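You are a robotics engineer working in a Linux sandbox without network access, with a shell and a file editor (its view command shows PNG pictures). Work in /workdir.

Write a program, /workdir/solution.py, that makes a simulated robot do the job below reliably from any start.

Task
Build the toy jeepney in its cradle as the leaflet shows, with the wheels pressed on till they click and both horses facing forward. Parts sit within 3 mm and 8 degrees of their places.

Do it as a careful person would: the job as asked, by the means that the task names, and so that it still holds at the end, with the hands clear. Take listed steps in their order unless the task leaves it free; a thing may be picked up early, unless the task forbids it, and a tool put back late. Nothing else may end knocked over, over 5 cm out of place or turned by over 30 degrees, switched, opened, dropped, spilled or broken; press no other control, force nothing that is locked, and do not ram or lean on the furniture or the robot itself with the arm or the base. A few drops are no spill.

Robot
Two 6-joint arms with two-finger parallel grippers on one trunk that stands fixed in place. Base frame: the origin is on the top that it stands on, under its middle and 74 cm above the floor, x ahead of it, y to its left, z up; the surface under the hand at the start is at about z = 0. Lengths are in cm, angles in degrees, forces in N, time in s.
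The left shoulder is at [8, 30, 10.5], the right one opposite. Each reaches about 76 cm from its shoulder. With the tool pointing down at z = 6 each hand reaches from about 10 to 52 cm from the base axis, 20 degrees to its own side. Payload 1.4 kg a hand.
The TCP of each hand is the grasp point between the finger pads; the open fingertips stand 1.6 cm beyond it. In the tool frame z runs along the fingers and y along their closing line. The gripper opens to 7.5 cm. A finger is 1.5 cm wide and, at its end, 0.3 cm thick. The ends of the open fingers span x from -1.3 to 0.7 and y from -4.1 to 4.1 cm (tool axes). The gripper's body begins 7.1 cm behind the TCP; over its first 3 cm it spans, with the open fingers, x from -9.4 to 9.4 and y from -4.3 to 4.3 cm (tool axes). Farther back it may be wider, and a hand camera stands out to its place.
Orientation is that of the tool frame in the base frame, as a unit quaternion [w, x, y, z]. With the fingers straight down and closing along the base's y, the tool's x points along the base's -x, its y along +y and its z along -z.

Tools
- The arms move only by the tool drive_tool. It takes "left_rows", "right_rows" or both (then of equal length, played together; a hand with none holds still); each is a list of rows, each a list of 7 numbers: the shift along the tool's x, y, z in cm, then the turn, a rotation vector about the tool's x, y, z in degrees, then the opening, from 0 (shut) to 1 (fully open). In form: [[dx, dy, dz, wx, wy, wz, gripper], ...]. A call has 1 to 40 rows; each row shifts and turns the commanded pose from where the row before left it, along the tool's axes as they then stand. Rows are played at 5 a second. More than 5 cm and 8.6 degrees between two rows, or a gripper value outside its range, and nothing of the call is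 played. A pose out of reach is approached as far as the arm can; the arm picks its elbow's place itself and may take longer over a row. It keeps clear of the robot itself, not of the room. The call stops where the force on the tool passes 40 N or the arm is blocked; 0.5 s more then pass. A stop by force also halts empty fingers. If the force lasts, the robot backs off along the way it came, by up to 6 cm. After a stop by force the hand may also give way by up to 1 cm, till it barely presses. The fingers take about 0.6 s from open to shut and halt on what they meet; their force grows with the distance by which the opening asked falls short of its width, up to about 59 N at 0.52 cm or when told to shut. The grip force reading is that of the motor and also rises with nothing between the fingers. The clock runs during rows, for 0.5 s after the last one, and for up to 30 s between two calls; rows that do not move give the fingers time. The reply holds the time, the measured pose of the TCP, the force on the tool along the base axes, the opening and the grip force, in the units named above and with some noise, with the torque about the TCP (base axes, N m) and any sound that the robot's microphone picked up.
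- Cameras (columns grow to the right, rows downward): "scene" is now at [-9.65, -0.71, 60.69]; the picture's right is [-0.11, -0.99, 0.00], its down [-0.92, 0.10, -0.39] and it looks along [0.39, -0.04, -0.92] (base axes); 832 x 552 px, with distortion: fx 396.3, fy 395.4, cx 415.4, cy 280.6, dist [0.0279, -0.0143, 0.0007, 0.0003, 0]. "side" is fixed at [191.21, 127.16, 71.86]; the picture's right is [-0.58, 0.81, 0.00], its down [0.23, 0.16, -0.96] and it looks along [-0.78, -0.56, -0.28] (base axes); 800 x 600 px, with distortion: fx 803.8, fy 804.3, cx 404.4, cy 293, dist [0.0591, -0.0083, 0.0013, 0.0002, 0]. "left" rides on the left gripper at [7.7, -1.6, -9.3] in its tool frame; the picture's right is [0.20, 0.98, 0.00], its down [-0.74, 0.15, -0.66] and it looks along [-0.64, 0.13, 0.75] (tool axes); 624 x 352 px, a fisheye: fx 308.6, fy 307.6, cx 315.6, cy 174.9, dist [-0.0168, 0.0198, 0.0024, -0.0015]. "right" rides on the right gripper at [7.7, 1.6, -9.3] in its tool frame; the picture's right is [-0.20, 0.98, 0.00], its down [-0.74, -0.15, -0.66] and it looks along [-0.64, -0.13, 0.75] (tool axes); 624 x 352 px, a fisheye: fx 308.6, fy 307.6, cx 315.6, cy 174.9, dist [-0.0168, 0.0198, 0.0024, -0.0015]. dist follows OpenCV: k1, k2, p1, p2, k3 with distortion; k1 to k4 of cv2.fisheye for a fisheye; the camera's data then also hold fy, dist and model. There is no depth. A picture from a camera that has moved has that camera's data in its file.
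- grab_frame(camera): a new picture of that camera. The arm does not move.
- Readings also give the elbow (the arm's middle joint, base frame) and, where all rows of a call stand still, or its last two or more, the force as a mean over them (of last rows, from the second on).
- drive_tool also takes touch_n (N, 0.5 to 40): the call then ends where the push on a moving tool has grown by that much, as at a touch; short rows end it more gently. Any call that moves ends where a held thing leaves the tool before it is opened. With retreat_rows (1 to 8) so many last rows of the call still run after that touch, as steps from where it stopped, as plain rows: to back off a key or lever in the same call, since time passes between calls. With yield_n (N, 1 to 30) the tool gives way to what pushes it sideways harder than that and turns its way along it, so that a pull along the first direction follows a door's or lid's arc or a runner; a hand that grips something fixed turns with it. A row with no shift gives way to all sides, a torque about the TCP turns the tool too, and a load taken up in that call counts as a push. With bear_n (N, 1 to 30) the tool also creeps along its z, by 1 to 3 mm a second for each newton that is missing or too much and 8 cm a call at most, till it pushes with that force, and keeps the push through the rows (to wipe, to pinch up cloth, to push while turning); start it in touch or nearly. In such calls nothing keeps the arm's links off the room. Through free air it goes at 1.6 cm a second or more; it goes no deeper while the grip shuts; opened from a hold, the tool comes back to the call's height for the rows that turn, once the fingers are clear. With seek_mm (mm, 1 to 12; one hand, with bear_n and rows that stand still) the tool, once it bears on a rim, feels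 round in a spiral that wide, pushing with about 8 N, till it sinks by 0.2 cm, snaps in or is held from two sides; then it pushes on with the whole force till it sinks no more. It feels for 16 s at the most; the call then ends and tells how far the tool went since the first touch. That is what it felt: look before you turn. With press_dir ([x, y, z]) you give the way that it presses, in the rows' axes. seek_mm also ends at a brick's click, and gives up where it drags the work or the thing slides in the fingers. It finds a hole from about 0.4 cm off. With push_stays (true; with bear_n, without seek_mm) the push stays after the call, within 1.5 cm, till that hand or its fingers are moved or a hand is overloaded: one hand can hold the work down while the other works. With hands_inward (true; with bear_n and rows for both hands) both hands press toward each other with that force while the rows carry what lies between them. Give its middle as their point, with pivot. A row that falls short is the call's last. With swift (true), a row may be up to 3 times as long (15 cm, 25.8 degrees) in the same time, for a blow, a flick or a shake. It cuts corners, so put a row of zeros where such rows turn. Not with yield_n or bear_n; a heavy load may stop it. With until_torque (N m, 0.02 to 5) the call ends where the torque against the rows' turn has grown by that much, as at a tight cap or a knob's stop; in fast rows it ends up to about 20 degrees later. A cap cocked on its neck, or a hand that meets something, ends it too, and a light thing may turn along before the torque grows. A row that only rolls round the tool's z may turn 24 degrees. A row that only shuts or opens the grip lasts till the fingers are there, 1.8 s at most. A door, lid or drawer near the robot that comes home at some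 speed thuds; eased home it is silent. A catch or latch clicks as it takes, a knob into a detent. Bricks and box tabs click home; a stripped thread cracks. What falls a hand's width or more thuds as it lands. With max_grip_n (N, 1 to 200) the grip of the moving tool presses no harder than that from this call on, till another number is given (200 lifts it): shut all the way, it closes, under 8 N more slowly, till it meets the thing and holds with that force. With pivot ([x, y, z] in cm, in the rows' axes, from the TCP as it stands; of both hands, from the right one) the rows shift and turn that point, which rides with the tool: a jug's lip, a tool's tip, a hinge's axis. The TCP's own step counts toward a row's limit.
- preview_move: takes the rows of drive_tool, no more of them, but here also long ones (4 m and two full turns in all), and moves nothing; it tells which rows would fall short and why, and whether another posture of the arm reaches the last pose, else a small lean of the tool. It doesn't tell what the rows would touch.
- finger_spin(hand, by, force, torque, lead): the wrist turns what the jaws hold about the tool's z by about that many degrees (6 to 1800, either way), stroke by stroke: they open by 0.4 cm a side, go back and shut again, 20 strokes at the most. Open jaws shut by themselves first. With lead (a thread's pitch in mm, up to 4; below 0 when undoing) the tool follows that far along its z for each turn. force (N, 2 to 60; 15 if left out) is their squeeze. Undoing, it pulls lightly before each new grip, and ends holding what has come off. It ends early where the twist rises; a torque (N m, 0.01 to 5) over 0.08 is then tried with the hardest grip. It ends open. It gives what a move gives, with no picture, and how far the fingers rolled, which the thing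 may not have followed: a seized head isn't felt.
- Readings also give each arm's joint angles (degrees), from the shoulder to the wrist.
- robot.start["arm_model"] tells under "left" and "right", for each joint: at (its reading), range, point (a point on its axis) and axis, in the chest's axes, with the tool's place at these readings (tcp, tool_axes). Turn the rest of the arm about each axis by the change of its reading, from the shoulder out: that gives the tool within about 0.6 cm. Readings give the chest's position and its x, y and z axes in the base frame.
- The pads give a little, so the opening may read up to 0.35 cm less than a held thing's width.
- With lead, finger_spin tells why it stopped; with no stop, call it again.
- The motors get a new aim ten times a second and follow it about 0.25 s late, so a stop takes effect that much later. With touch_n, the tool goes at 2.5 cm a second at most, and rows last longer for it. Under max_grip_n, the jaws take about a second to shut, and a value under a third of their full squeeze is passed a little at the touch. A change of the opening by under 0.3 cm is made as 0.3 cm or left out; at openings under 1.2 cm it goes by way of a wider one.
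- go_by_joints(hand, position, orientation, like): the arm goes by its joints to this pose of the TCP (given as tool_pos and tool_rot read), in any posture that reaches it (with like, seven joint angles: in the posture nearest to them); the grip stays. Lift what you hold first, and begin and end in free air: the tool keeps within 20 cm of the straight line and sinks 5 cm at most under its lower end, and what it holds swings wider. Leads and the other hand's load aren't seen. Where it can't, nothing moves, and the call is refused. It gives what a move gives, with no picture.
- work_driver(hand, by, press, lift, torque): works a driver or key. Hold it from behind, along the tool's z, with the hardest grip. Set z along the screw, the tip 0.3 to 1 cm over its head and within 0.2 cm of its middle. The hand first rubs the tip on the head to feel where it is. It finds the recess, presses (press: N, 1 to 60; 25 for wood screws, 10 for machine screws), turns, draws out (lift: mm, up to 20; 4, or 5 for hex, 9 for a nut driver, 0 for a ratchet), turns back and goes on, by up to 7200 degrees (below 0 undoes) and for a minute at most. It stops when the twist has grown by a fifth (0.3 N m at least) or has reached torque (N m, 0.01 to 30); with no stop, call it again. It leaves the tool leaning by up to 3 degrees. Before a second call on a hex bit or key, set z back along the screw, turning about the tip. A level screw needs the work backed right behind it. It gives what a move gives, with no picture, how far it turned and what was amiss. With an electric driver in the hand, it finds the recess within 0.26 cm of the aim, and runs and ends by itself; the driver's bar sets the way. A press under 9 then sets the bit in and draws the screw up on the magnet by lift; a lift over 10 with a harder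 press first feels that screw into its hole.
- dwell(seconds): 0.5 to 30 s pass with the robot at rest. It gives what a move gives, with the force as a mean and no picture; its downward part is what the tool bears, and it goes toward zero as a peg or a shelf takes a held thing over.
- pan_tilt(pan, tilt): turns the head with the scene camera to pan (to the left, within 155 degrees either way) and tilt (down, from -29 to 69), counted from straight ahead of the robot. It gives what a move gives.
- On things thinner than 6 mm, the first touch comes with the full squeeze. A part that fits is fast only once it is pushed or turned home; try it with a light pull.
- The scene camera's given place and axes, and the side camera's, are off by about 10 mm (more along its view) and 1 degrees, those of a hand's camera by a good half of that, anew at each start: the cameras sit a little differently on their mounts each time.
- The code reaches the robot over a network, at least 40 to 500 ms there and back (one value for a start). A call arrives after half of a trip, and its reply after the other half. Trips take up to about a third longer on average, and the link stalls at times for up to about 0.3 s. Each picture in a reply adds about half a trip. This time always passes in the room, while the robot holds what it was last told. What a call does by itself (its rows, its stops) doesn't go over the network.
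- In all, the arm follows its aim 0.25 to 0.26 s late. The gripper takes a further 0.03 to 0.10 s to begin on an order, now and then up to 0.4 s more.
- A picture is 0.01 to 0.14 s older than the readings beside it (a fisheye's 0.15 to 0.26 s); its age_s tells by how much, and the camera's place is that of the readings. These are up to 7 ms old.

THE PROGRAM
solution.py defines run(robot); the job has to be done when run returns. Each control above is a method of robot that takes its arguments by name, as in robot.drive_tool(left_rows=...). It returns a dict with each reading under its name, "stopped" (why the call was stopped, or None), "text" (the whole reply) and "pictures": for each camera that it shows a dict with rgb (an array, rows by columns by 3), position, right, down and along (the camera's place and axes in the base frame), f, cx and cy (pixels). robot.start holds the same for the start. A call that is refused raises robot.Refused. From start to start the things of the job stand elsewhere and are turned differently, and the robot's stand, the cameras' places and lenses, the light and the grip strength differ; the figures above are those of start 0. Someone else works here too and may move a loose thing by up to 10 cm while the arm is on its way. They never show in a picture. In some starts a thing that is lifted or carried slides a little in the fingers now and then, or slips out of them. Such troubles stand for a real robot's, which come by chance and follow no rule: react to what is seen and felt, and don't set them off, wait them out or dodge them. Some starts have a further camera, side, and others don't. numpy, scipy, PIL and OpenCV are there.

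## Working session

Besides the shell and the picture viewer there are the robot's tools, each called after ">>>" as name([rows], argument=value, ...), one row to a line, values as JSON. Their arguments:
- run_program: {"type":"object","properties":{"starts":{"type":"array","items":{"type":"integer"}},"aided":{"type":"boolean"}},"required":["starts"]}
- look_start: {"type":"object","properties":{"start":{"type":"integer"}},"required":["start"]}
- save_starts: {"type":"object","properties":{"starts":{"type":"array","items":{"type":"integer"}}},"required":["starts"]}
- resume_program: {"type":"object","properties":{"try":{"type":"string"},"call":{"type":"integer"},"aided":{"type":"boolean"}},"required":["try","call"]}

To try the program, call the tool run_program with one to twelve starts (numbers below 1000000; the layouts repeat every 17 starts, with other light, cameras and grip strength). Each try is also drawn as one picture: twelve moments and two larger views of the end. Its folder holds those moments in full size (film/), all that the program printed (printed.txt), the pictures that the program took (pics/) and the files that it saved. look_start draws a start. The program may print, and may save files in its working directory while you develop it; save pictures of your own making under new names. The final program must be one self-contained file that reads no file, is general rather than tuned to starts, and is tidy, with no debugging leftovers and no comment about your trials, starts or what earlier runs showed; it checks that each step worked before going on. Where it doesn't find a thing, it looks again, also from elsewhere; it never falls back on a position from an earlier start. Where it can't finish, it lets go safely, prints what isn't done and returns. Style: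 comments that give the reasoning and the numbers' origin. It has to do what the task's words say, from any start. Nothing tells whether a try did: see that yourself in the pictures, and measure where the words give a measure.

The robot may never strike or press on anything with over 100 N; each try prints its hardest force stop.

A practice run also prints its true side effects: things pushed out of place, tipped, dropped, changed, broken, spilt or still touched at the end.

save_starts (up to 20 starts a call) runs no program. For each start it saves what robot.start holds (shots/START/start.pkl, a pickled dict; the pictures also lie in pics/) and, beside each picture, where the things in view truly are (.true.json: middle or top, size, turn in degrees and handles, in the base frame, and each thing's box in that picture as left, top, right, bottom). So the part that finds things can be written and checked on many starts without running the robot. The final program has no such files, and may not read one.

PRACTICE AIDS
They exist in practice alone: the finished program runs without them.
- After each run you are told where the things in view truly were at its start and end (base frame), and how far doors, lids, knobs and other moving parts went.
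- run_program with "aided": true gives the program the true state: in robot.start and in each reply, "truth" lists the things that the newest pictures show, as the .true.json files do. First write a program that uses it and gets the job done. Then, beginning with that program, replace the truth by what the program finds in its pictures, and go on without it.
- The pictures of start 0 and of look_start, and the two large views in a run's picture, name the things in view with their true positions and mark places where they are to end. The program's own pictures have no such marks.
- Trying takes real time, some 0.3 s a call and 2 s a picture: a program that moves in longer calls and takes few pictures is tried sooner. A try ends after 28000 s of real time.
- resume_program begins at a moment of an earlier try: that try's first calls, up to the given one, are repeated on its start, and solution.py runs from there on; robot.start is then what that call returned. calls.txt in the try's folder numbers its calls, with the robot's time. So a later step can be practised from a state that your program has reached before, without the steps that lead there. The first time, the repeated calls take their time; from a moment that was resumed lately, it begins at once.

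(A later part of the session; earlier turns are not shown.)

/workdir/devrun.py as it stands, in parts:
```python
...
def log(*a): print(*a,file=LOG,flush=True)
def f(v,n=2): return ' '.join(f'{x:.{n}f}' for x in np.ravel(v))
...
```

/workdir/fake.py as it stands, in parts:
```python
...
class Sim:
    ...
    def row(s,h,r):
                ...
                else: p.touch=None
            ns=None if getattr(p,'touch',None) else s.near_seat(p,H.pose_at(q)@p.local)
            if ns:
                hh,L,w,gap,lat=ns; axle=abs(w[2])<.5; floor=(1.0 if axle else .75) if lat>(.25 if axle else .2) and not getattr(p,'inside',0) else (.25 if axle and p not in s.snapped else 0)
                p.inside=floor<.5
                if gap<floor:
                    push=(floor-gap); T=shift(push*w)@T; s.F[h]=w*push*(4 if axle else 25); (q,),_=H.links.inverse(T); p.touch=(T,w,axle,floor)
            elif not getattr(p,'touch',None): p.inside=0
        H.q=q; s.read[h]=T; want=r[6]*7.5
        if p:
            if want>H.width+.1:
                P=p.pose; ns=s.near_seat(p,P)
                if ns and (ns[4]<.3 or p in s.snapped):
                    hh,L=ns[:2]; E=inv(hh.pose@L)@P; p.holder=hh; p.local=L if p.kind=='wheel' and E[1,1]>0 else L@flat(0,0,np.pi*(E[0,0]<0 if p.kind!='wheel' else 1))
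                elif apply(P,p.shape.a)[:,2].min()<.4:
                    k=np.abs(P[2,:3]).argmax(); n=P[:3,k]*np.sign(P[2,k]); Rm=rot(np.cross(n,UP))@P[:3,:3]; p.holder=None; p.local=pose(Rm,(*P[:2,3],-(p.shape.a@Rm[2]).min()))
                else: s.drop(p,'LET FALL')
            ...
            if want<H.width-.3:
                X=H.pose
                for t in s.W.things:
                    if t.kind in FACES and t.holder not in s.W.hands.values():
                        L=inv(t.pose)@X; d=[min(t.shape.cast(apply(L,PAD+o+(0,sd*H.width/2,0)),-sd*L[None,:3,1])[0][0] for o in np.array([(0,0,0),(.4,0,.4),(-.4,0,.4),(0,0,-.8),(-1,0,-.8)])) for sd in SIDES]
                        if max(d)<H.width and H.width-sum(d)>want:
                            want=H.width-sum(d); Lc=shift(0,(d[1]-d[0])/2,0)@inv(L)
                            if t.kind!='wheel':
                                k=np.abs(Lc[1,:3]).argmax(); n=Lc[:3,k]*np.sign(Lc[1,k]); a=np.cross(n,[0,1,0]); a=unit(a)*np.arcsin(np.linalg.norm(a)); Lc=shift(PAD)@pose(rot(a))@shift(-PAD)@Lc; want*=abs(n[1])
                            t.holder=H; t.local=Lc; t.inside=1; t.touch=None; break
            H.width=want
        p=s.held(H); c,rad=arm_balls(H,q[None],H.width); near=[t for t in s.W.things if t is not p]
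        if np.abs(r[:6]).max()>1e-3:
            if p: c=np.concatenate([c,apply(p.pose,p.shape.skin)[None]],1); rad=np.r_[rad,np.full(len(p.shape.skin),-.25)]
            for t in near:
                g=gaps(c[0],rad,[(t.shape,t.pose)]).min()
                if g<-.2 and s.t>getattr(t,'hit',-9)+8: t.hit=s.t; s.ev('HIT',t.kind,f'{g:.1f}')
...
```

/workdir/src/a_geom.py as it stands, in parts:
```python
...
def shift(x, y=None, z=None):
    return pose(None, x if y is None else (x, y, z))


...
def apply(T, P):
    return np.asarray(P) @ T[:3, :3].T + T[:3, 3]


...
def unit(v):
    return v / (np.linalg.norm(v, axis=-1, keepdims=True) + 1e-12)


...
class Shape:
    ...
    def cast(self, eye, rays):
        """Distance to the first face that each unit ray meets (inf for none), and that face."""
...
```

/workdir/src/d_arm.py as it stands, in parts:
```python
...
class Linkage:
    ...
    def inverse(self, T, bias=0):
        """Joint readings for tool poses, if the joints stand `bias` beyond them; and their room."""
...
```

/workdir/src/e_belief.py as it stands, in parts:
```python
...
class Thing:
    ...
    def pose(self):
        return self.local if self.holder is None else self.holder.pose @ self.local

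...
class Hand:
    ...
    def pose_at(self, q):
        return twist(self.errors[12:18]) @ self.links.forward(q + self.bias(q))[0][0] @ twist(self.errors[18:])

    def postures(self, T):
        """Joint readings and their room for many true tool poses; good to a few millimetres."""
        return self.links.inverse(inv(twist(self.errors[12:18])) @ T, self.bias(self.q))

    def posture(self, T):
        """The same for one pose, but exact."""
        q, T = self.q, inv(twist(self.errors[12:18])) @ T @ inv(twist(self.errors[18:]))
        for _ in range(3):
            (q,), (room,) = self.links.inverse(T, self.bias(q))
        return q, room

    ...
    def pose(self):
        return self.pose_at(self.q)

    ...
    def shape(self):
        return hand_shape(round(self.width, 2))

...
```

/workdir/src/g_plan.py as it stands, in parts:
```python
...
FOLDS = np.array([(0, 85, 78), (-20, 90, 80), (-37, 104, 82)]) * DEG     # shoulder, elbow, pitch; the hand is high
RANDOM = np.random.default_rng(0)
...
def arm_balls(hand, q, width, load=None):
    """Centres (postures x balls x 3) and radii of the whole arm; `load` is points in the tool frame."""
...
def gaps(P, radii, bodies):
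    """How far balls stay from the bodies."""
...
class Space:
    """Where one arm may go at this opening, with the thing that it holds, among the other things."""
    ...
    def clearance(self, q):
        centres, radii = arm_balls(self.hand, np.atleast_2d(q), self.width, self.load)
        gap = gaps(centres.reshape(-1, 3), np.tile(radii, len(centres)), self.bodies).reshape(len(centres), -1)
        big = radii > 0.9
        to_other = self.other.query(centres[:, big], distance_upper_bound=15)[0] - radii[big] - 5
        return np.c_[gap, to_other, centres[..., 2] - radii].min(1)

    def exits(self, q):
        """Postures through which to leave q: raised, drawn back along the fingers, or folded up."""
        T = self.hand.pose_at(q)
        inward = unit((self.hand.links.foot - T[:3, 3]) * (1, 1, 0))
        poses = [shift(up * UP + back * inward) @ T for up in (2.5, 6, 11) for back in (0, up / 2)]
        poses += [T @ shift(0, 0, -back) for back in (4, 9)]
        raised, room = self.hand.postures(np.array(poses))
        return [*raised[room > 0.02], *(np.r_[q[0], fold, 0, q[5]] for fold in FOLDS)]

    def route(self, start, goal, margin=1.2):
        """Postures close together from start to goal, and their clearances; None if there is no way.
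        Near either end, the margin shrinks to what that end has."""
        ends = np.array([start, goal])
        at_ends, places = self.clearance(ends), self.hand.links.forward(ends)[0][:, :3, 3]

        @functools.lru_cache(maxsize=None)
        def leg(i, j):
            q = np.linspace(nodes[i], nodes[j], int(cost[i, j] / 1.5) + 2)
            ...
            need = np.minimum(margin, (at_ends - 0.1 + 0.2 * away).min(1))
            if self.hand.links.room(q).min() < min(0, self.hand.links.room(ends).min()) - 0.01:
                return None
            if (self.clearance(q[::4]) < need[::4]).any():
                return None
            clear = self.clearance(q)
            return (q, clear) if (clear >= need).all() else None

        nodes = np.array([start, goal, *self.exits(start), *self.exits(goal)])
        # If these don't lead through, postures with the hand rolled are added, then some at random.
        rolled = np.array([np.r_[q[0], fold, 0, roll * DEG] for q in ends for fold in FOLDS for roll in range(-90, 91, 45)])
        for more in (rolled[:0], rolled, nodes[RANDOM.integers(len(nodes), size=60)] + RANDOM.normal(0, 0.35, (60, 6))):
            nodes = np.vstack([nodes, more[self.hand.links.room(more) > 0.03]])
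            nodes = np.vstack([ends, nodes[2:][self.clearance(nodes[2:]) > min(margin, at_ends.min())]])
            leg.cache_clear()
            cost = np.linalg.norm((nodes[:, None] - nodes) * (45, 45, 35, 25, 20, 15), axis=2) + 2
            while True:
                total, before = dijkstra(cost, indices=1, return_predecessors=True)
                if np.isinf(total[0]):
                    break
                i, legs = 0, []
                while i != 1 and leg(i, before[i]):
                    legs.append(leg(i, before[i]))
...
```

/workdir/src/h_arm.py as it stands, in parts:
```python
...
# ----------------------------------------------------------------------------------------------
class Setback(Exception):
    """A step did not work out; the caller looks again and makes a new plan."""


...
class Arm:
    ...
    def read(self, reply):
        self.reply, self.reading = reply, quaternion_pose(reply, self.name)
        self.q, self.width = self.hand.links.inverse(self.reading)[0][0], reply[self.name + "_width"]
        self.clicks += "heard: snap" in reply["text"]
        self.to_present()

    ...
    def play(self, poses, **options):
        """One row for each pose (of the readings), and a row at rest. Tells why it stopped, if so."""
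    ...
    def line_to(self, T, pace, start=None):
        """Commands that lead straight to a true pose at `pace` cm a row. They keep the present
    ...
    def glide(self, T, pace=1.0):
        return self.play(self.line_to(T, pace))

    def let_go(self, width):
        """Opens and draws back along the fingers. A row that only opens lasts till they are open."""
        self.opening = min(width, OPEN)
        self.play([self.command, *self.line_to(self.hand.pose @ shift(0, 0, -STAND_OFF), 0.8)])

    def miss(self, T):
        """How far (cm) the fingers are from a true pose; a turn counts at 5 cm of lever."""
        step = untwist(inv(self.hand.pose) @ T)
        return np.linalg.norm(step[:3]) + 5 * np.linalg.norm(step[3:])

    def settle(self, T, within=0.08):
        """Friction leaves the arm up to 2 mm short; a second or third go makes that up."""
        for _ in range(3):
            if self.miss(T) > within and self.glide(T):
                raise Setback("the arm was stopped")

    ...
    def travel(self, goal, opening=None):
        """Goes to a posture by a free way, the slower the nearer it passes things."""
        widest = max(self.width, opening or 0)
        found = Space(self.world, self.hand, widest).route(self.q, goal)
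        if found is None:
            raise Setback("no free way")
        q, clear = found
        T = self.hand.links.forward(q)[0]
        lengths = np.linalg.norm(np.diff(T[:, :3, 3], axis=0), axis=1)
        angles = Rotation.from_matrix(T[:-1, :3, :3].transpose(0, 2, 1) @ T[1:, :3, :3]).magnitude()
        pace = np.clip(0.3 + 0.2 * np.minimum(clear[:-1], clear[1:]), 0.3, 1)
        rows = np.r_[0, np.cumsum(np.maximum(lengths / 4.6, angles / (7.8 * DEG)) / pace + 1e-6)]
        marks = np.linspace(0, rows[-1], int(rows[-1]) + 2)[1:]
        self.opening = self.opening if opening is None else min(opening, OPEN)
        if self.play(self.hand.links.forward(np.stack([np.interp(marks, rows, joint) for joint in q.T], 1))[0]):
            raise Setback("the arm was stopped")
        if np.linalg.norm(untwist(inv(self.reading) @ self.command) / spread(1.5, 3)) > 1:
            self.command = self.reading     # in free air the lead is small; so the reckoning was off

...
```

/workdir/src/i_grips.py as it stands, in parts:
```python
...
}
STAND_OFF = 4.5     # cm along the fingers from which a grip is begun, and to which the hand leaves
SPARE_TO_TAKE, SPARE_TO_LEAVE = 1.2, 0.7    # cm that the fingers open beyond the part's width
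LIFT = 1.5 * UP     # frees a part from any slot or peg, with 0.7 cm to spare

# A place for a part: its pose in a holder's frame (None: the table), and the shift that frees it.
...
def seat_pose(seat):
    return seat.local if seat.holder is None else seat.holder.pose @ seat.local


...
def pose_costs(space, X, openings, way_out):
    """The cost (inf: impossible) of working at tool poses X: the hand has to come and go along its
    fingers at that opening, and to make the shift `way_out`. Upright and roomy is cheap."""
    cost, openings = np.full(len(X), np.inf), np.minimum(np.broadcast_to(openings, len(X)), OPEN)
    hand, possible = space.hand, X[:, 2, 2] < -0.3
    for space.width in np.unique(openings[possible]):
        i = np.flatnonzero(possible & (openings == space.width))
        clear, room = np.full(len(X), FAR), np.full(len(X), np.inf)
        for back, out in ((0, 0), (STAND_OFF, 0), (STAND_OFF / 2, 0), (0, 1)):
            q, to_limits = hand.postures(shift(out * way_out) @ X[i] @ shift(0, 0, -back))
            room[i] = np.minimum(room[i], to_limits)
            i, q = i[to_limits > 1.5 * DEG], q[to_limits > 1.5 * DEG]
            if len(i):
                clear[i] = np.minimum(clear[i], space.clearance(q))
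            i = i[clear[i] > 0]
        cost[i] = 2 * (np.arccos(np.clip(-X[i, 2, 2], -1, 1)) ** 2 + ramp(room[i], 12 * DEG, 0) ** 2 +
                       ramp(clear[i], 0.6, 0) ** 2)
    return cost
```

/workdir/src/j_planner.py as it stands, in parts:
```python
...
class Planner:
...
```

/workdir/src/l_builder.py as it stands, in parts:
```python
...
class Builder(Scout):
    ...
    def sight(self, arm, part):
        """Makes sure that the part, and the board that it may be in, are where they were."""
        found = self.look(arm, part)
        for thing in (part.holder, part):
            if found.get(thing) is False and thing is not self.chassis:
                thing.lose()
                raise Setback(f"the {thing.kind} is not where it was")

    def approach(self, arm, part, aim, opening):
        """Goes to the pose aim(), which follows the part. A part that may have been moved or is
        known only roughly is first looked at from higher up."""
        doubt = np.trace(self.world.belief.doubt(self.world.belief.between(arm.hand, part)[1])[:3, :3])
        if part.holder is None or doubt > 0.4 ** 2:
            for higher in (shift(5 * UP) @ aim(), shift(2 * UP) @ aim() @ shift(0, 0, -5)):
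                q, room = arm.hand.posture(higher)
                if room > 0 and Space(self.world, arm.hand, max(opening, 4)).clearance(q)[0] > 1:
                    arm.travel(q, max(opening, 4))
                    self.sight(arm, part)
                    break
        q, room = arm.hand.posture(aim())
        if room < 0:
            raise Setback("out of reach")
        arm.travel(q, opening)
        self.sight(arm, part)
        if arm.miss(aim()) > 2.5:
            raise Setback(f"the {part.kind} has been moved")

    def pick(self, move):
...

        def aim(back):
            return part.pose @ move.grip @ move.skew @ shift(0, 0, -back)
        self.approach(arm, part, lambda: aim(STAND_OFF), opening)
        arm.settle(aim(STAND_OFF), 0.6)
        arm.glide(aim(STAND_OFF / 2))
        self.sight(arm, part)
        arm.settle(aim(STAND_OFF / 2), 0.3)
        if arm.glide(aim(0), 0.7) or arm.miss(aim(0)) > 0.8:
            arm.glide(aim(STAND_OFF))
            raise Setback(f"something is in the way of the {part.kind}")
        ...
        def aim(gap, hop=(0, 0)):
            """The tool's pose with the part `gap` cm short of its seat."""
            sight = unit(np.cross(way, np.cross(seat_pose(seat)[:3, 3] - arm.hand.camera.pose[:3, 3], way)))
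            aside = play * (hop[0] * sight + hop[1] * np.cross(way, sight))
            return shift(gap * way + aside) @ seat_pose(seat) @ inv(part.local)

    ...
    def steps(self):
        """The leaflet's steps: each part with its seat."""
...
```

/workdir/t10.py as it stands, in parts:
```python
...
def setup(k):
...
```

```bash
cd /workdir; export OMP_NUM_THREADS=1 OPENBLAS_NUM_THREADS=1; cat > t16.py <<'EOF'
from t10 import *
os.chdir('/tmp')
F,B=setup(12); st=B.steps()
for part,seat in st[:12]: part.put(seat.holder,seat.local,IN_SLOT)
for part,seat in st[12:]:
  P=Planner(B.world,part); S=P.spaces[0]; X=seat_pose(seat)@P.grips.pose; print(seat_pose(seat)[:3,3])
  for j in np.flatnonzero((X[:,2,2]<-.6)&(P.grips.cost==0)):
    S.width=1.3; o=[]
    for back in (0,4.5):
        q,room=S.hand.postures(X[j]@shift(0,0,-back)); o+=[(q[0]/DEG).round(),(room[0]/DEG).round(1),S.clearance(q)[0].round(1)]
    print(j,X[j][:3,2],*o)
EOF
python t16.py
```

```text
[15.61 33.4   8.09]
22 [-0.77  0.   -0.64] [  10.    0.  121.  109.    7. -174.] -55.8 -1.4 [   8.    6.  108.  116.    6. -175.] -56.7 -1.5
23 [-0.64  0.   -0.77] [  11.   -9.  124.  105.    7. -172.] -53.5 -1.9 [   9.   -4.  111.  113.    6. -173.] -54.7 1.4
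24 [-0.5   0.   -0.87] [  13.  -19.  126.  102.    7. -169.] -50.6 0.4 [  11.  -14.  114.  109.    6. -170.] -52.1 2.6
25 [-0.34  0.   -0.94] [  16.  -29.  130.   99.    6. -164.] -46.5 0.4 [  15.  -24.  117.  106.    5. -166.] -48.2 3.5
26 [-0.17  0.   -0.98] [  22.  -39.  133.   95.    4. -158.] -40.2 -0.1 [  20.  -35.  121.  103.    3. -160.] -41.9 3.3
27 [-0.  0. -1.] [  33.  -49.  136.   93.    0. -147.] -29.1 -1.0 [  33.  -45.  125.  101.    0. -147.] -29.1 2.3
28 [ 0.17  0.   -0.98] [  56.  -57.  140.   92.   -8. -124.] -11.1 -1.5 [  66.  -53.  128.  100.   -9. -114.] -12.6 1.3
29 [ 0.34  0.   -0.94] [ 98. -57. 143.  97. -20. -81.] -13.6 -2.4 [121. -50. 133. 108. -17. -58.] -19.9 0.3
30 [ 0.5   0.   -0.87] [131. -49. 148. 102. -22. -45.] -14.1 -3.6 [147. -42. 138. 110. -16. -30.] -21.8 -0.6
31 [ 0.64  0.   -0.77] [146. -39. 152. 101. -21. -27.] -13.3 -4.9 [157. -32. 142. 107. -15. -18.] -19.2 -1.6
32 [ 0.77  0.   -0.64] [153. -27. 156.  97. -20. -18.] -9.1 -4.9 [161. -20. 146. 103. -14. -12.] -14.7 -3.5
76 [ 0.77  0.   -0.64] [108. -52. 145. 107. -47. 117.] -19.0 -2.1 [143. -38. 138. 124. -27. 154.] -36.3 -0.4
77 [ 0.64  0.   -0.77] [ 65. -63. 142.  82. -36.  59.] -12.4 -2.4 [111. -49. 132. 113. -37. 117.] -25.5 0.4
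78 [ 0.5   0.   -0.87] [ 37. -59. 139.  75. -17.  33.] -5.1 -0.3 [ 56. -56. 129.  89. -25.  52.] -11.1 1.2
79 [ 0.34  0.   -0.94] [ 24. -50. 136.  75.  -8.  23.] 5.1 0.4 [ 29. -49. 126.  85. -10.  28.] -0.1 2.2
80 [ 0.17  0.   -0.98] [ 18. -39. 133.  77.  -3.  17.] 11.1 0.5 [ 19. -38. 122.  87.  -3.  19.] 1.3 3.1
81 [ 0.  0. -1.] [ 14. -29. 130.  80.  -0.  14.] 8.5 -0.1 [ 14. -28. 119.  89.  -0.  14.] -1.1 3.3
82 [-0.17  0.   -0.98] [ 11. -19. 127.  82.   2.  11.] 5.5 -1.3 [ 11. -17. 115.  92.   2.  11.] -3.9 2.0
83 [-0.34  0.   -0.94] [ 10. -10. 124.  86.   3.   9.] 2.4 -1.2 [  9.  -7. 112.  95.   3.   9.] -7.0 0.8
84 [-0.5   0.   -0.87] [  9.  -0. 121.  89.   4.   8.] -0.9 -1.9 [  8.   3. 109.  98.   4.   7.] -10.1 -0.4
85 [-0.64  0.   -0.77] [  8.   9. 119.  92.   5.   6.] -4.1 -2.2 [  7.  12. 106. 101.   5.   6.] -13.2 -0.9
86 [-0.77  0.   -0.64] [  8.  18. 117.  95.   6.   5.] -7.3 -3.1 [  7.  21. 104. 104.   5.   4.] -16.2 -2.2
[15.61 36.6   8.09]
22 [-0.77  0.   -0.64] [  18.    2.  119.  108.   14. -168.] -50.1 -1.8 [  16.    7.  106.  115.   12. -170.] -51.8 -0.3
23 [-0.64  0.   -0.77] [  21.   -8.  122.  104.   13. -164.] -45.9 -0.5 [  18.   -2.  109.  112.   11. -166.] -48.1 1.4
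24 [-0.5   0.   -0.87] [  24.  -17.  125.  100.   12. -159.] -40.6 0.4 [  21.  -12.  113.  108.   11. -161.] -43.3 2.6
25 [-0.34  0.   -0.94] [  30.  -26.  128.   96.   10. -152.] -33.7 0.4 [  27.  -22.  116.  104.    9. -155.] -36.6 3.5
26 [-0.17  0.   -0.98] [  38.  -35.  132.   92.    6. -142.] -24.1 0.5 [  36.  -32.  120.  100.    6. -145.] -26.6 3.6
27 [-0.  0. -1.] [  51.  -44.  135.   89.    0. -129.] -10.5 -0.0 [  51.  -41.  124.   97.    0. -129.] -10.5 2.6
28 [ 0.17  0.   -0.98] [  71.  -49.  139.   87.   -9. -109.] -0.1 -0.5 [  77.  -46.  127.   96.  -10. -103.] -8.0 1.6
29 [ 0.34  0.   -0.94] [ 94. -49. 142.  88. -20. -86.] -1.5 -1.7 [107. -44. 131.  99. -19. -72.] -11.1 0.9
30 [ 0.5   0.   -0.87] [114. -44. 146.  91. -27. -63.] -3.1 -2.9 [128. -38. 136. 102. -23. -48.] -13.8 -0.0
31 [ 0.64  0.   -0.77] [127. -35. 150.  92. -31. -45.] -4.1 -3.2 [140. -29. 140. 102. -24. -33.] -13.6 -1.3
32 [ 0.77  0.   -0.64] [135. -24. 153.  90. -33. -33.] -2.5 -3.3 [147. -18. 144.  99. -25. -23.] -11.1 -1.8
76 [ 0.77  0.   -0.64] [ 99. -46. 143.  94. -49. 105.] -6.1 -0.4 [125. -35. 135. 114. -39. 137.] -25.5 0.6
77 [ 0.64  0.   -0.77] [ 76. -52. 140.  81. -39.  73.] -0.8 -0.5 [101. -44. 130. 102. -39. 104.] -14.4 1.1
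78 [ 0.5   0.   -0.87] [ 56. -51. 138.  75. -24.  52.] 3.8 -0.3 [ 71. -47. 127.  89. -28.  68.] -1.4 1.8
79 [ 0.34  0.   -0.94] [ 41. -44. 135.  74. -13.  39.] 11.8 0.4 [ 47. -43. 124.  85. -15.  46.] 3.0 2.8
80 [ 0.17  0.   -0.98] [ 32. -36. 132.  76.  -5.  31.] 12.4 0.5 [ 33. -35. 121.  86.  -5.  33.] 2.4 3.9
81 [ 0.  0. -1.] [ 25. -27. 128.  78.  -0.  25.] 9.8 -0.1 [ 25. -25. 117.  88.  -0.  25.] 0.0 3.3
82 [-0.17  0.   -0.98] [ 21. -17. 125.  81.   4.  21.] 6.6 -1.3 [ 21. -16. 114.  91.   3.  20.] -3.0 2.0
83 [-0.34  0.   -0.94] [ 19.  -8. 122.  85.   6.  18.] 3.2 -1.2 [ 17.  -6. 111.  94.   6.  16.] -6.2 0.8
84 [-0.5   0.   -0.87] [ 17.   1. 120.  88.   8.  15.] -0.2 -1.9 [ 15.   4. 108.  98.   8.  13.] -9.6 -0.4
85 [-0.64  0.   -0.77] [ 15.  10. 117.  92.  10.  12.] -3.7 -2.2 [ 14.  13. 105. 101.   9.  11.] -12.9 -0.9
86 [-0.77  0.   -0.64] [ 14.  19. 115.  95.  11.   9.] -7.2 -3.0 [ 13.  22. 103. 104.  10.   8.] -16.2 -2.2
```

```bash
cd /workdir; export OMP_NUM_THREADS=1 OPENBLAS_NUM_THREADS=1; python - <<'EOF'
s=open('src/i_grips.py').read()
s=s.replace('''        for back, out in ((0, 0), (STAND_OFF, 0), (STAND_OFF / 2, 0), (0, 1)):
            q, to_limits = hand.postures(shift(out * way_out) @ X[i] @ shift(0, 0, -back))
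            room[i] = np.minimum(room[i], to_limits)
            i, q = i[to_limits > 1.5 * DEG], q[to_limits > 1.5 * DEG]
            if len(i):''','''        for back, out in ((0, 0), (STAND_OFF / 2, 0), (0, 1), (STAND_OFF, 0)):
            q, to_limits = hand.postures(shift(out * way_out) @ X[i] @ shift(0, 0, -back))
            room[i] = np.minimum(room[i], to_limits)
            if back < STAND_OFF:        # at a pinch, half the stand-off will do
                i, q = i[to_limits > 1 * DEG], q[to_limits > 1 * DEG]
            if len(i):''')
s=s.replace("STAND_OFF = 4.5     # cm along the fingers from which a grip is begun, and to which the hand leaves\n","")
open('src/i_grips.py','w').write(s)
s=open('src/h_arm.py').read()
s=s.replace('''    def let_go(self, width):
        """Opens and draws back along the fingers. A row that only opens lasts till they are open."""
        self.opening = min(width, OPEN)
        self.play([self.command, *self.line_to(self.hand.pose @ shift(0, 0, -STAND_OFF), 0.8)])
''','''    def stood_off(self, T):
        """The pose drawn back along the fingers, as far as the joints allow."""
        poses = [T @ shift(0, 0, -share * STAND_OFF) for share in (1, 0.75, 0.5)]
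        return next((X for X in poses if self.hand.posture(X)[1] > 0.5 * DEG), poses[-1])

    def let_go(self, width):
        """Opens and draws back. A row that only opens lasts till the fingers are open."""
        self.opening = min(width, OPEN)
        self.play([self.command, *self.line_to(self.stood_off(self.hand.pose), 0.8)])
''')
s=s.replace('''class Setback(Exception):''','''STAND_OFF = 4.5     # cm along the fingers from which a grip is begun, and to which the hand leaves


class Setback(Exception):''')
open('src/h_arm.py','w').write(s)
s=open('src/l_builder.py').read()
s=s.replace('''        def aim(back):
            return part.pose @ move.grip @ move.skew @ shift(0, 0, -back)
        self.approach(arm, part, lambda: aim(STAND_OFF), opening)
        arm.settle(aim(STAND_OFF), 0.6)
        arm.glide(aim(STAND_OFF / 2))
        self.sight(arm, part)
        arm.settle(aim(STAND_OFF / 2), 0.3)
        if arm.glide(aim(0), 0.7) or arm.miss(aim(0)) > 0.8:
            arm.glide(aim(STAND_OFF))''','''        def aim(back=0):
            return part.pose @ move.grip @ move.skew @ shift(0, 0, -back)
        self.approach(arm, part, lambda: arm.stood_off(aim()), opening)
        arm.settle(arm.stood_off(aim()), 0.6)
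        arm.glide(aim(STAND_OFF / 2))
        self.sight(arm, part)
        arm.settle(aim(STAND_OFF / 2), 0.3)
        if arm.glide(aim(), 0.7) or arm.miss(aim()) > 0.8:
            arm.glide(arm.stood_off(aim()))''')
s=s.replace('''        if room < 0:
            raise Setback("out of reach")
        arm.travel(q, opening)''','''        if room < -1 * DEG:
            raise Setback("out of reach")
        arm.travel(q, opening)''')
open('src/l_builder.py','w').write(s)
EOF
(timeout 575 python fake.py 12 3 "steps=[4,5,6,7,12,13]" > o1.txt 2>&1 &); timeout 575 python fake.py 5 13 2 "steps=[4,5,7]"; cut -c1-700 o1.txt
```

```text
4 bench Setback('it took too many moves')
7 bonnet Setback('it took too many moves')
5 MISSING wheel,wheel,bench,panel,horse,wheel,wheel,panel,horse,windscreen,bonnet,roof,sign 161s robot 542s rss 233MB 33:HIT bench -0.3 | 35:HIT panel -0.2 | 57:HIT bench -0.3 | 59:HIT panel -0.6 | 81:HIT bench -0.3 | 83:HIT panel -0.6 | 105:HIT bench -0.3 | 107:HIT panel -0.5 | 129:HIT bench -0.4 | 131:HIT panel -0.6 | 153:HIT bench -0.3 | 155:HIT panel -0.2 | 178:HIT bench -0.3 | 180:HIT panel -0.6 | 202:HIT bench -0.2 | 204:HIT panel -0.2 | 224:HIT bench -0.4 | 227:HIT panel -0.3 | 249:HIT bench -0.3 | 251:HIT panel -0.5 | 298:HIT bonnet -0.3 | 350:HIT bonnet -0.2 | 402:HIT bonnet -0.3 | 429:HIT bonnet -0.2 | 455:HIT bonnet -0.2 | 481:HIT bonnet -0.2 | 509:HIT bonnet -0.2
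4 bench Setback('it took too many moves')
13 MISSING wheel,wheel,bench,panel,horse,wheel,wheel,panel,horse,windscreen,roof,sign 178s robot 365s rss 233MB 32:HIT bench -0.5 | 32:HIT bonnet -1.0 | 33:HIT left board -0.3 | 59:HIT bench -0.5 | 59:HIT bonnet -1.0 | 60:HIT left board -0.2 | 85:HIT bench -0.6 | 85:HIT bonnet -0.9 | 86:HIT left board -0.3 | 111:HIT bench -0.5 | 111:HIT bonnet -1.1 | 112:HIT left board -0.2 | 137:HIT bench -0.5 | 137:HIT bonnet -1.0 | 138:HIT left board -0.2 | 164:HIT bench -0.6 | 164:HIT bonnet -1.0 | 165:HIT left board -0.3 | 190:HIT bench -0.5 | 190:HIT bonnet -1.0 | 191:HIT left board -0.2 | 217:HIT bench -0.5 | 217:HIT bonnet -1.0 | 218:HIT left board -0.2 | 243:HIT bench -0.6 | 243:HIT bonnet -1.0 | 244:HIT left b
4 bench Setback('it took too many moves')
2 MISSING wheel,wheel,bench,panel,horse,wheel,wheel,panel,horse,windscreen,roof,sign 164s robot 270s rss 233MB 137:HIT chassis -0.3 | 177:HIT chassis -0.3 | 223:HIT bonnet -0.3
7 bonnet Setback('no free way')
12 MISSING wheel,wheel,panel,horse,wheel,wheel,panel,horse,bonnet,roof,sign 90s robot 128s rss 229MB 113:HIT bonnet -0.3 | 124:HIT bonnet -0.4
4 bench Setback('it took too many moves')
3 MISSING wheel,wheel,bench,panel,wheel,wheel,panel,roof,sign 183s robot 454s rss 235MB 37:HIT bench -0.2 | 86:HIT bench -0.2 | 136:HIT bench -0.2 | 160:HIT bench -0.2 | 183:HIT bench -0.2 | 207:HIT bench -0.2 | 232:HIT bench -0.3 | 278:HIT bench -0.2
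```

```bash
cd /workdir; grep -E "SETBACK|MOVE|LEFT|drag|SIM" /tmp/fk/2/log.txt | cut -c1-160 | head -40; echo;  grep -A28 "MOVE bonnet" /tmp/fk/12/log.txt | cut -c1-200 | head -40; grep -E "drag" /tmp/fk/{3,5,13}/log.txt | awk 'NR%5==1' | cut -c1-200
```

```text
  19   23.9   0.5m    drag 72.36 14.06 3.47 -4.37 -2.44 0.00 -4.12 1.06 3.46 0.13 2.46 -1.14
  28   40.9   0.7m    drag 72.38 14.06 3.46 -4.37 -2.44 0.00 -4.12 1.06 3.46 0.13 2.46 -1.14
  38   55.3   0.8m    drag 72.39 14.07 3.46 -4.37 -2.44 0.00 -4.12 1.05 3.46 0.12 2.46 -1.14
  48   69.7   1.0m    drag 72.39 14.07 3.46 -4.37 -2.44 0.00 -4.12 1.05 3.46 0.12 2.46 -1.14
  58   84.1   1.1m    drag 72.40 14.06 3.46 -4.37 -2.44 0.00 -4.12 1.06 3.46 0.13 2.46 -1.14
  68   98.5   1.2m    drag 72.41 14.07 3.46 -4.37 -2.44 0.00 -4.12 1.06 3.46 0.13 2.46 -1.14
  78  112.9   1.4m    drag 72.40 14.07 3.46 -4.37 -2.44 0.00 -4.12 1.05 3.46 0.12 2.46 -1.14
  88  127.3   1.6m    drag 72.41 14.07 3.46 -6.98 -3.90 0.00 -4.12 1.05 3.46 0.12 2.46 -1.14
   SIM HIT chassis -0.3
  99  148.8   1.8m    drag 72.40 14.03 3.47 -4.37 -2.44 0.00 -4.12 1.06 3.46 0.13 2.46 -1.14
 109  166.4   2.0m    drag 72.42 14.08 3.46 -6.98 -3.90 0.00 -4.12 1.06 3.46 0.13 2.46 -1.14
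   SIM HIT chassis -0.3
 121  189.0   2.1m MOVE bench left cost 2.1 grip -0.40 0.00 2.46 | 0.0 160.0 -0.0 skew 0 0 0 to chassis
 138  215.1   2.3m   LEFT bench 0.00 -0.01 0.00 | 0.2 0.1 -0.0
 138  215.1   2.4m MOVE bonnet left cost 17.1 grip 2.75 0.00 2.80 | 163.1 0.0 -76.1 skew -16 0 10 to table
   SIM HIT bonnet -0.3
 154  237.5   2.5m   LEFT bonnet -0.05 0.02 -0.07 | 0.0 0.1 0.1
 154  237.5   2.5m MOVE bonnet left cost 0.4 grip -0.10 0.00 3.10 | 0.0 180.0 0.0 skew 0 0 0 to chassis
 173  269.4   2.7m   LEFT bonnet -0.00 -0.00 0.00 | 0.0 -0.0 -0.0

  72  104.5   0.7m MOVE bonnet left cost 5.4 grip -2.10 0.00 3.20 | 0.0 180.0 0.0 skew 0 0 20 to chassis
  73  108.1   0.7m l rows 12  lag -0.01 -0.02 -0.02 | -0.1 0.0 0.1 F 0 0 0 w 6.66  
  74  108.1   0.7m   look hand 1.02/0.1/903, bonnet 0.96/0.4/799, chassis 0.84/0.4/677 || true 2.2 28.8 2.0 yaw -171 err -0.03 -0.00 -0.01
  75  109.9   0.7m l rows 3  lag 0.01 -0.04 -0.01 | 0.0 -0.0 -0.1 F 0 0 0 w 6.66  
  76  109.9   0.7m   look hand 1.02/0.1/897, bonnet 0.95/0.4/963, chassis 0.84/0.4/418, left board 0.91/0.2/480 || true 2.2 28.8 2.0 yaw -171 err -0.02 0.00 -0.02
  77  111.9   0.7m l rows 4  lag -0.01 -0.02 -0.02 | 0.2 -0.1 0.1 F 0 0 0 w 6.66  
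  78  111.9   0.7m   look hand 1.01/0.1/891, bonnet 0.94/0.2/1042, chassis 0.78/0.2/334, left board 0.90/0.3/415 || true 2.2 28.8 2.0 yaw -171 err -0.02 -0.00 -0.02
   SIM HIT bonnet -0.3
  79  114.1   0.7m l rows 5  lag -0.01 -0.03 0.01 | -0.0 0.1 -0.1 F 0 0 0 w 6.66  
  80  115.2   0.7m l rows 2  lag -0.01 -0.03 0.01 | -0.0 0.1 -0.1 F 0 0 0 w 5.94  
  80  115.2   0.7m   gripped 5.94 of 5.46 off -0.01 0.02 -0.03 | 0.2 -0.2 0.2
  81  117.5   0.7m l rows 8  lag -0.04 -0.02 0.04 | -0.0 -0.1 0.1 F 0 0 0 w 6.66  
  81  117.5   0.7m    SETBACK the fingers did not close on the bonnet
  81  117.5   0.7m MOVE bonnet left cost 5.3 grip -2.10 0.00 3.20 | 0.0 180.0 0.0 skew 0 0 20 to chassis
  82  118.8   0.7m l rows 3  lag -0.01 -0.02 -0.00 | -0.0 -0.2 0.0 F 0 0 0 w 6.66  
  83  118.8   0.7m   look hand 1.02/0.1/908, bonnet 0.96/2.1/819, chassis 0.85/0.2/676 || true 2.3 29.6 2.0 yaw 169 err -0.04 -0.01 -0.01
  84  120.8   0.7m l rows 4  lag 0.03 0.03 -0.04 | -0.0 -0.0 0.1 F 0 0 0 w 6.66  
  85  120.8   0.7m   look hand 1.02/0.1/925, bonnet 0.96/0.1/951, chassis 0.98/0.2/34, left board 0.93/0.2/557 || true 2.3 29.6 2.0 yaw 169 err -0.03 0.00 0.00
  86  122.8   0.7m l rows 4  lag 0.02 -0.06 0.00 | -0.1 -0.1 0.2 F 0 0 0 w 6.66  
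  87  122.8   0.7m   look hand 1.02/0.1/924, bonnet 0.94/0.1/1038, left board 0.94/0.1/513 || true 2.3 29.6 2.0 yaw 169 err -0.03 0.00 -0.00
   SIM HIT bonnet -0.4
  88  125.0   0.7m l rows 5  lag 0.03 0.03 -0.00 | -0.0 0.1 -0.0 F 0 0 0 w 6.66  
  89  126.1   0.7m l rows 2  lag 0.03 0.03 -0.00 | -0.0 0.1 -0.0 F 0 0 0 w 5.74  
  89  126.1   0.7m   gripped 5.74 of 5.46 off -0.00 -0.09 0.00 | -0.0 -0.2 0.2
  90  127.6   0.7m l rows 4  lag -0.02 0.02 0.03 | -0.1 0.0 0.0 F 0 0 0 w 5.74  
  91  127.6   0.8m   look hand 0.99/0.1/639, bonnet 0.94/0.1/1075, left board 0.96/0.1/480 || true 2.6 30.2 3.5 yaw 149 err -0.03 0.00 -0.00
  91  127.6   0.8m    SETBACK no free way
  91  127.6   0.8m MOVE bonnet left cost 0.3 grip -2.09 0.00 3.20 | 0.0 179.8 0.0 skew 0 0 0 to chassis
  91  127.6   0.9m    SETBACK no free way
  91  127.6   0.9m MOVE bonnet left cost 0.3 grip -2.09 0.00 3.20 | 0.0 179.8 0.0 skew 0 0 0 to chassis
  91  127.6   1.0m    SETBACK no free way
  91  127.6   1.0m MOVE bonnet left cost 0.3 grip -2.09 0.00 3.20 | 0.0 179.8 0.0 skew 0 0 0 to chassis
  91  127.6   1.1m    SETBACK no free way
  91  127.6   1.1m MOVE bonnet left cost 0.3 grip -2.09 0.00 3.20 | 0.0 179.8 0.0 skew 0 0 0 to chassis
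  91  127.6   1.2m    SETBACK no free way
  91  127.6   1.2m MOVE bonnet left cost 0.3 grip -2.09 0.00 3.20 | 0.0 179.8 0.0 skew 0 0 0 to chassis
  91  127.6   1.2m    SETBACK no free way
  91  127.6   1.2m MOVE bonnet left cost 0.3 grip -2.09 0.00 3.20 | 0.0 179.8 0.0 skew 0 0 0 to chassis
  91  127.6   1.3m    SETBACK no free way
  91  127.6   1.3m MOVE bonnet left cost 0.3 grip -2.09 0.00 3.20 | 0.0 179.8 0.0 skew 0 0 0 to chassis
/tmp/fk/3/log.txt:  19   23.9   0.3m    drag 76.40 33.10 3.28 -8.39 7.11 0.00 4.41 1.07 3.27 -0.55 -2.57 1.34
/tmp/fk/3/log.txt:  79  149.8   0.8m    drag 76.42 33.06 3.28 -8.39 7.12 0.00 4.40 1.08 3.27 -0.55 -2.57 1.34
/tmp/fk/5/log.txt:  19   21.3   0.3m    drag 68.17 37.45 3.60 -2.53 -4.31 0.00 -3.18 0.66 3.60 -0.24 2.94 -0.93
/tmp/fk/5/log.txt:  77  141.4   1.0m    drag 68.08 37.40 3.59 -2.54 -4.31 0.00 -3.18 0.66 3.60 -0.24 2.94 -0.93
/tmp/fk/5/log.txt: 154  286.3   1.8m    drag 73.46 53.27 4.36 -10.89 -1.53 0.00 3.49 3.10 4.36 -0.67 -2.42 1.40
/tmp/fk/5/log.txt: 210  417.3   2.3m    drag 73.39 53.21 4.36 -10.89 -1.53 0.00 3.50 3.09 4.36 -0.68 -2.41 1.39
/tmp/fk/13/log.txt:  18   19.5   0.4m    drag 70.61 54.55 3.45 -8.25 7.28 0.00 3.43 0.99 3.45 1.63 1.86 -1.35
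/tmp/fk/13/log.txt:  75  153.2   1.2m    drag 70.54 54.52 3.45 -8.25 7.28 0.00 3.42 0.99 3.45 1.62 1.86 -1.35
```

```bash
cd /workdir; export OMP_NUM_THREADS=1 OPENBLAS_NUM_THREADS=1; cat >> devrun.py <<'EOF'
_route=Space.route
def _dbg(S,a,b,*x):
    r=_route(S,a,b,*x)
    if r is None:
        log('NOWAY',S.hand.name,a/DEG,b/DEG,'clear',S.clearance(np.array([a,b])),'room',S.hand.links.room(np.array([a,b]))/DEG,'\n exits',S.clearance(np.array(S.exits(a))),S.clearance(np.array(S.exits(b))),S.hand.pose_at(a)[:3,3],S.hand.pose_at(b)[:3,3])
        c,rad=arm_balls(S.hand,np.array([a,b]),S.width,S.load)
        for sh,T in S.bodies:
            g=[gaps(x,rad,[(sh,T)]) for x in c]
            if min(map(min,g))<1: log('   near',[k for k,v in SHAPES.items() if v is sh],[f'{x.min():.2f} ball {x.argmin()}/{len(x)}' for x in g])
    return r
Space.route=_dbg
EOF
timeout 400 python fake.py 12 "steps=[4,5,6,7]" | cut -c1-300; grep -A4 NOWAY /tmp/fk/12/log.txt | head -8
```

```text
7 bonnet Setback('no free way')
12 MISSING wheel,wheel,panel,horse,wheel,wheel,panel,horse,bonnet,roof,sign 112s robot 128s rss 228MB 113:HIT bonnet -0.3 | 124:HIT bonnet -0.4
NOWAY left [ 58.58  36.33  78.63  67.21   1.48 -89.77] [ 18.24 -26.7  134.39  74.21   1.17  18.56] clear [1.54 0.38] room [20.79 13.79] 
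 exits [4. 4. 4. 4. 4. 4. 4. 4. 4.] [0.3  1.42 0.32 4.   4.   4.  ] [31.24 63.7   4.74] [15.7  34.84  9.43]
   near ['chassis'] ['4.00 ball 0/227', '0.76 ball 201/227']
   near ['windscreen'] ['4.00 ball 0/227', '0.38 ball 204/227']
  91  127.6   1.0m    SETBACK no free way
--
NOWAY left [ 58.58  36.33  78.63  67.21   1.48 -89.77] [ 18.24 -26.7  134.39  74.21   1.17  18.56] clear [1.54 0.38] room [20.79 13.79] 
 exits [4. 4. 4. 4. 4. 4. 4. 4. 4.] [0.3  1.42 0.32 4.   4.   4.  ] [31.24 63.7   4.74] [15.7  34.84  9.43]
```

```bash
cd /workdir; export OMP_NUM_THREADS=1 OPENBLAS_NUM_THREADS=1; python - <<'EOF'
s=open('src/g_plan.py').read()
a=s.index("    def exits(self, q):"); b=s.index("    def route(")
s=s[:a]+'''    def postures_near(self, poses):
        """Postures for the poses; a joint that would pass its limit stays short of it."""
        links = self.hand.links
        return np.clip(self.hand.postures(np.array(poses))[0], links.low + 0.04, links.high - 0.04)

    def exits(self, q):
        """Postures through which to leave q: raised, drawn back along the fingers, or folded up."""
        T = self.hand.pose_at(q)
        inward = unit((self.hand.links.foot - T[:3, 3]) * (1, 1, 0))
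        poses = [shift(up * UP + back * inward) @ T for up in (2.5, 6, 11) for back in (0, up / 2)]
        poses += [T @ shift(0, 0, -back) for back in (4, 9)]
        return [*self.postures_near(poses), *(np.r_[q[0], fold, 0, q[5]] for fold in FOLDS)]

    def side_exits(self, q):
        """More of them: raised to any side, or folded up with the hand rolled."""
        sides = [(np.cos(a), np.sin(a), 2) for a in np.arange(0, 360, 60) * DEG]
        poses = [shift(np.multiply(side, far)) @ self.hand.pose_at(q) for side in sides for far in (1.2, 3.5)]
        return [*self.postures_near(poses), *(np.r_[q[0], fold, 0, roll * DEG] for fold in FOLDS for roll in (-90, 0, 90))]

'''+s[b:]
a=s.index("        nodes = np.array([start, goal, *self.exits"); b=s.index("            leg.cache_clear()")
s=s[:a]+'''        nodes = ends
        for exits in (self.exits, self.side_exits, lambda q: np.repeat(self.exits(q), 3, 0) + RANDOM.normal(0, 0.3, (33, 6))):
            more = np.vstack([exits(q) for q in ends])
            more = more[(self.hand.links.room(more) > 0.02) & (self.clearance(more) > min(margin, at_ends.min() - 0.1))]
            nodes = np.vstack([nodes, more])
'''+s[b:]
s=s.replace("def route(self, start, goal, margin=1.2):","def route(self, start, goal, margin):")
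open('src/g_plan.py','w').write(s)
s=open('src/h_arm.py').read()
s=s.replace('''        found = Space(self.world, self.hand, widest).route(self.q, goal)
''','''        space = Space(self.world, self.hand, widest)
        found = space.route(self.q, goal, 1.2) or space.route(self.q, goal, 0.4)
''')
open('src/h_arm.py','w').write(s)
s=open('fake.py').read()
s=s.replace("        H.q=q; s.read[h]=T;","""        elif H.width<.3:
            tips=np.array([(x,y,1.6) for x in(-.68,.54) for y in(-.29,.29)]); X=H.pose_at(q)
            for t in s.W.things:
                if t.kind in FACES and t.holder is None:
                    tp=apply(X,tips); tp=tp[tp[:,2].argmin()]; d=t.shape.cast(apply(inv(t.pose),tp+10*UP),-t.pose[2:3,:3])[0][0]
                    if getattr(t,'under',None) is not None and tp[2]<t.under[2]: t.local=shift((tp-t.under)*(1,1,0))@t.local; t.under[:2]=tp[:2]
                    elif d<10: t.under=tp+(10-d)*UP
                    else: t.under=None
                    if t.under is not None: T=shift((t.under[2]-tp[2])*UP)@T; (q,),_=H.links.inverse(T)
        H.q=q; s.read[h]=T;""").replace("want*=abs(n[1])","want=min((f[1] for f in FACES[t.kind]),key=lambda w:abs(w-want))")
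open('fake.py','w').write(s)
EOF
(timeout 575 python fake.py 12 3 2 "steps=[4,5,6,7,12,13]" > o1.txt 2>&1 &); timeout 575 python fake.py 5 13 16 "steps=[4,5,7]" | cut -c1-500; cut -c1-500 o1.txt
```

```text
5 MISSING wheel,wheel,panel,horse,wheel,wheel,panel,horse,windscreen,roof,sign 100s robot 202s rss 234MB 111:HIT bonnet -0.2 | 144:HIT bonnet -0.2
13 MISSING wheel,wheel,panel,horse,wheel,wheel,panel,horse,windscreen,roof,sign 106s robot 219s rss 234MB 49:HIT bench -0.3 | 76:HIT bench -0.3
16 MISSING wheel,wheel,panel,horse,wheel,wheel,panel,horse,windscreen,roof,sign 64s robot 120s rss 234MB 
12 MISSING wheel,wheel,panel,wheel,wheel,panel,roof,sign 98s robot 182s rss 225MB 113:HIT bonnet -0.3
3 MISSING wheel,wheel,bench,panel,wheel,wheel,panel,roof,sign 130s robot 232s rss 233MB 72:LET FALL bench (0, 0, 0)
```

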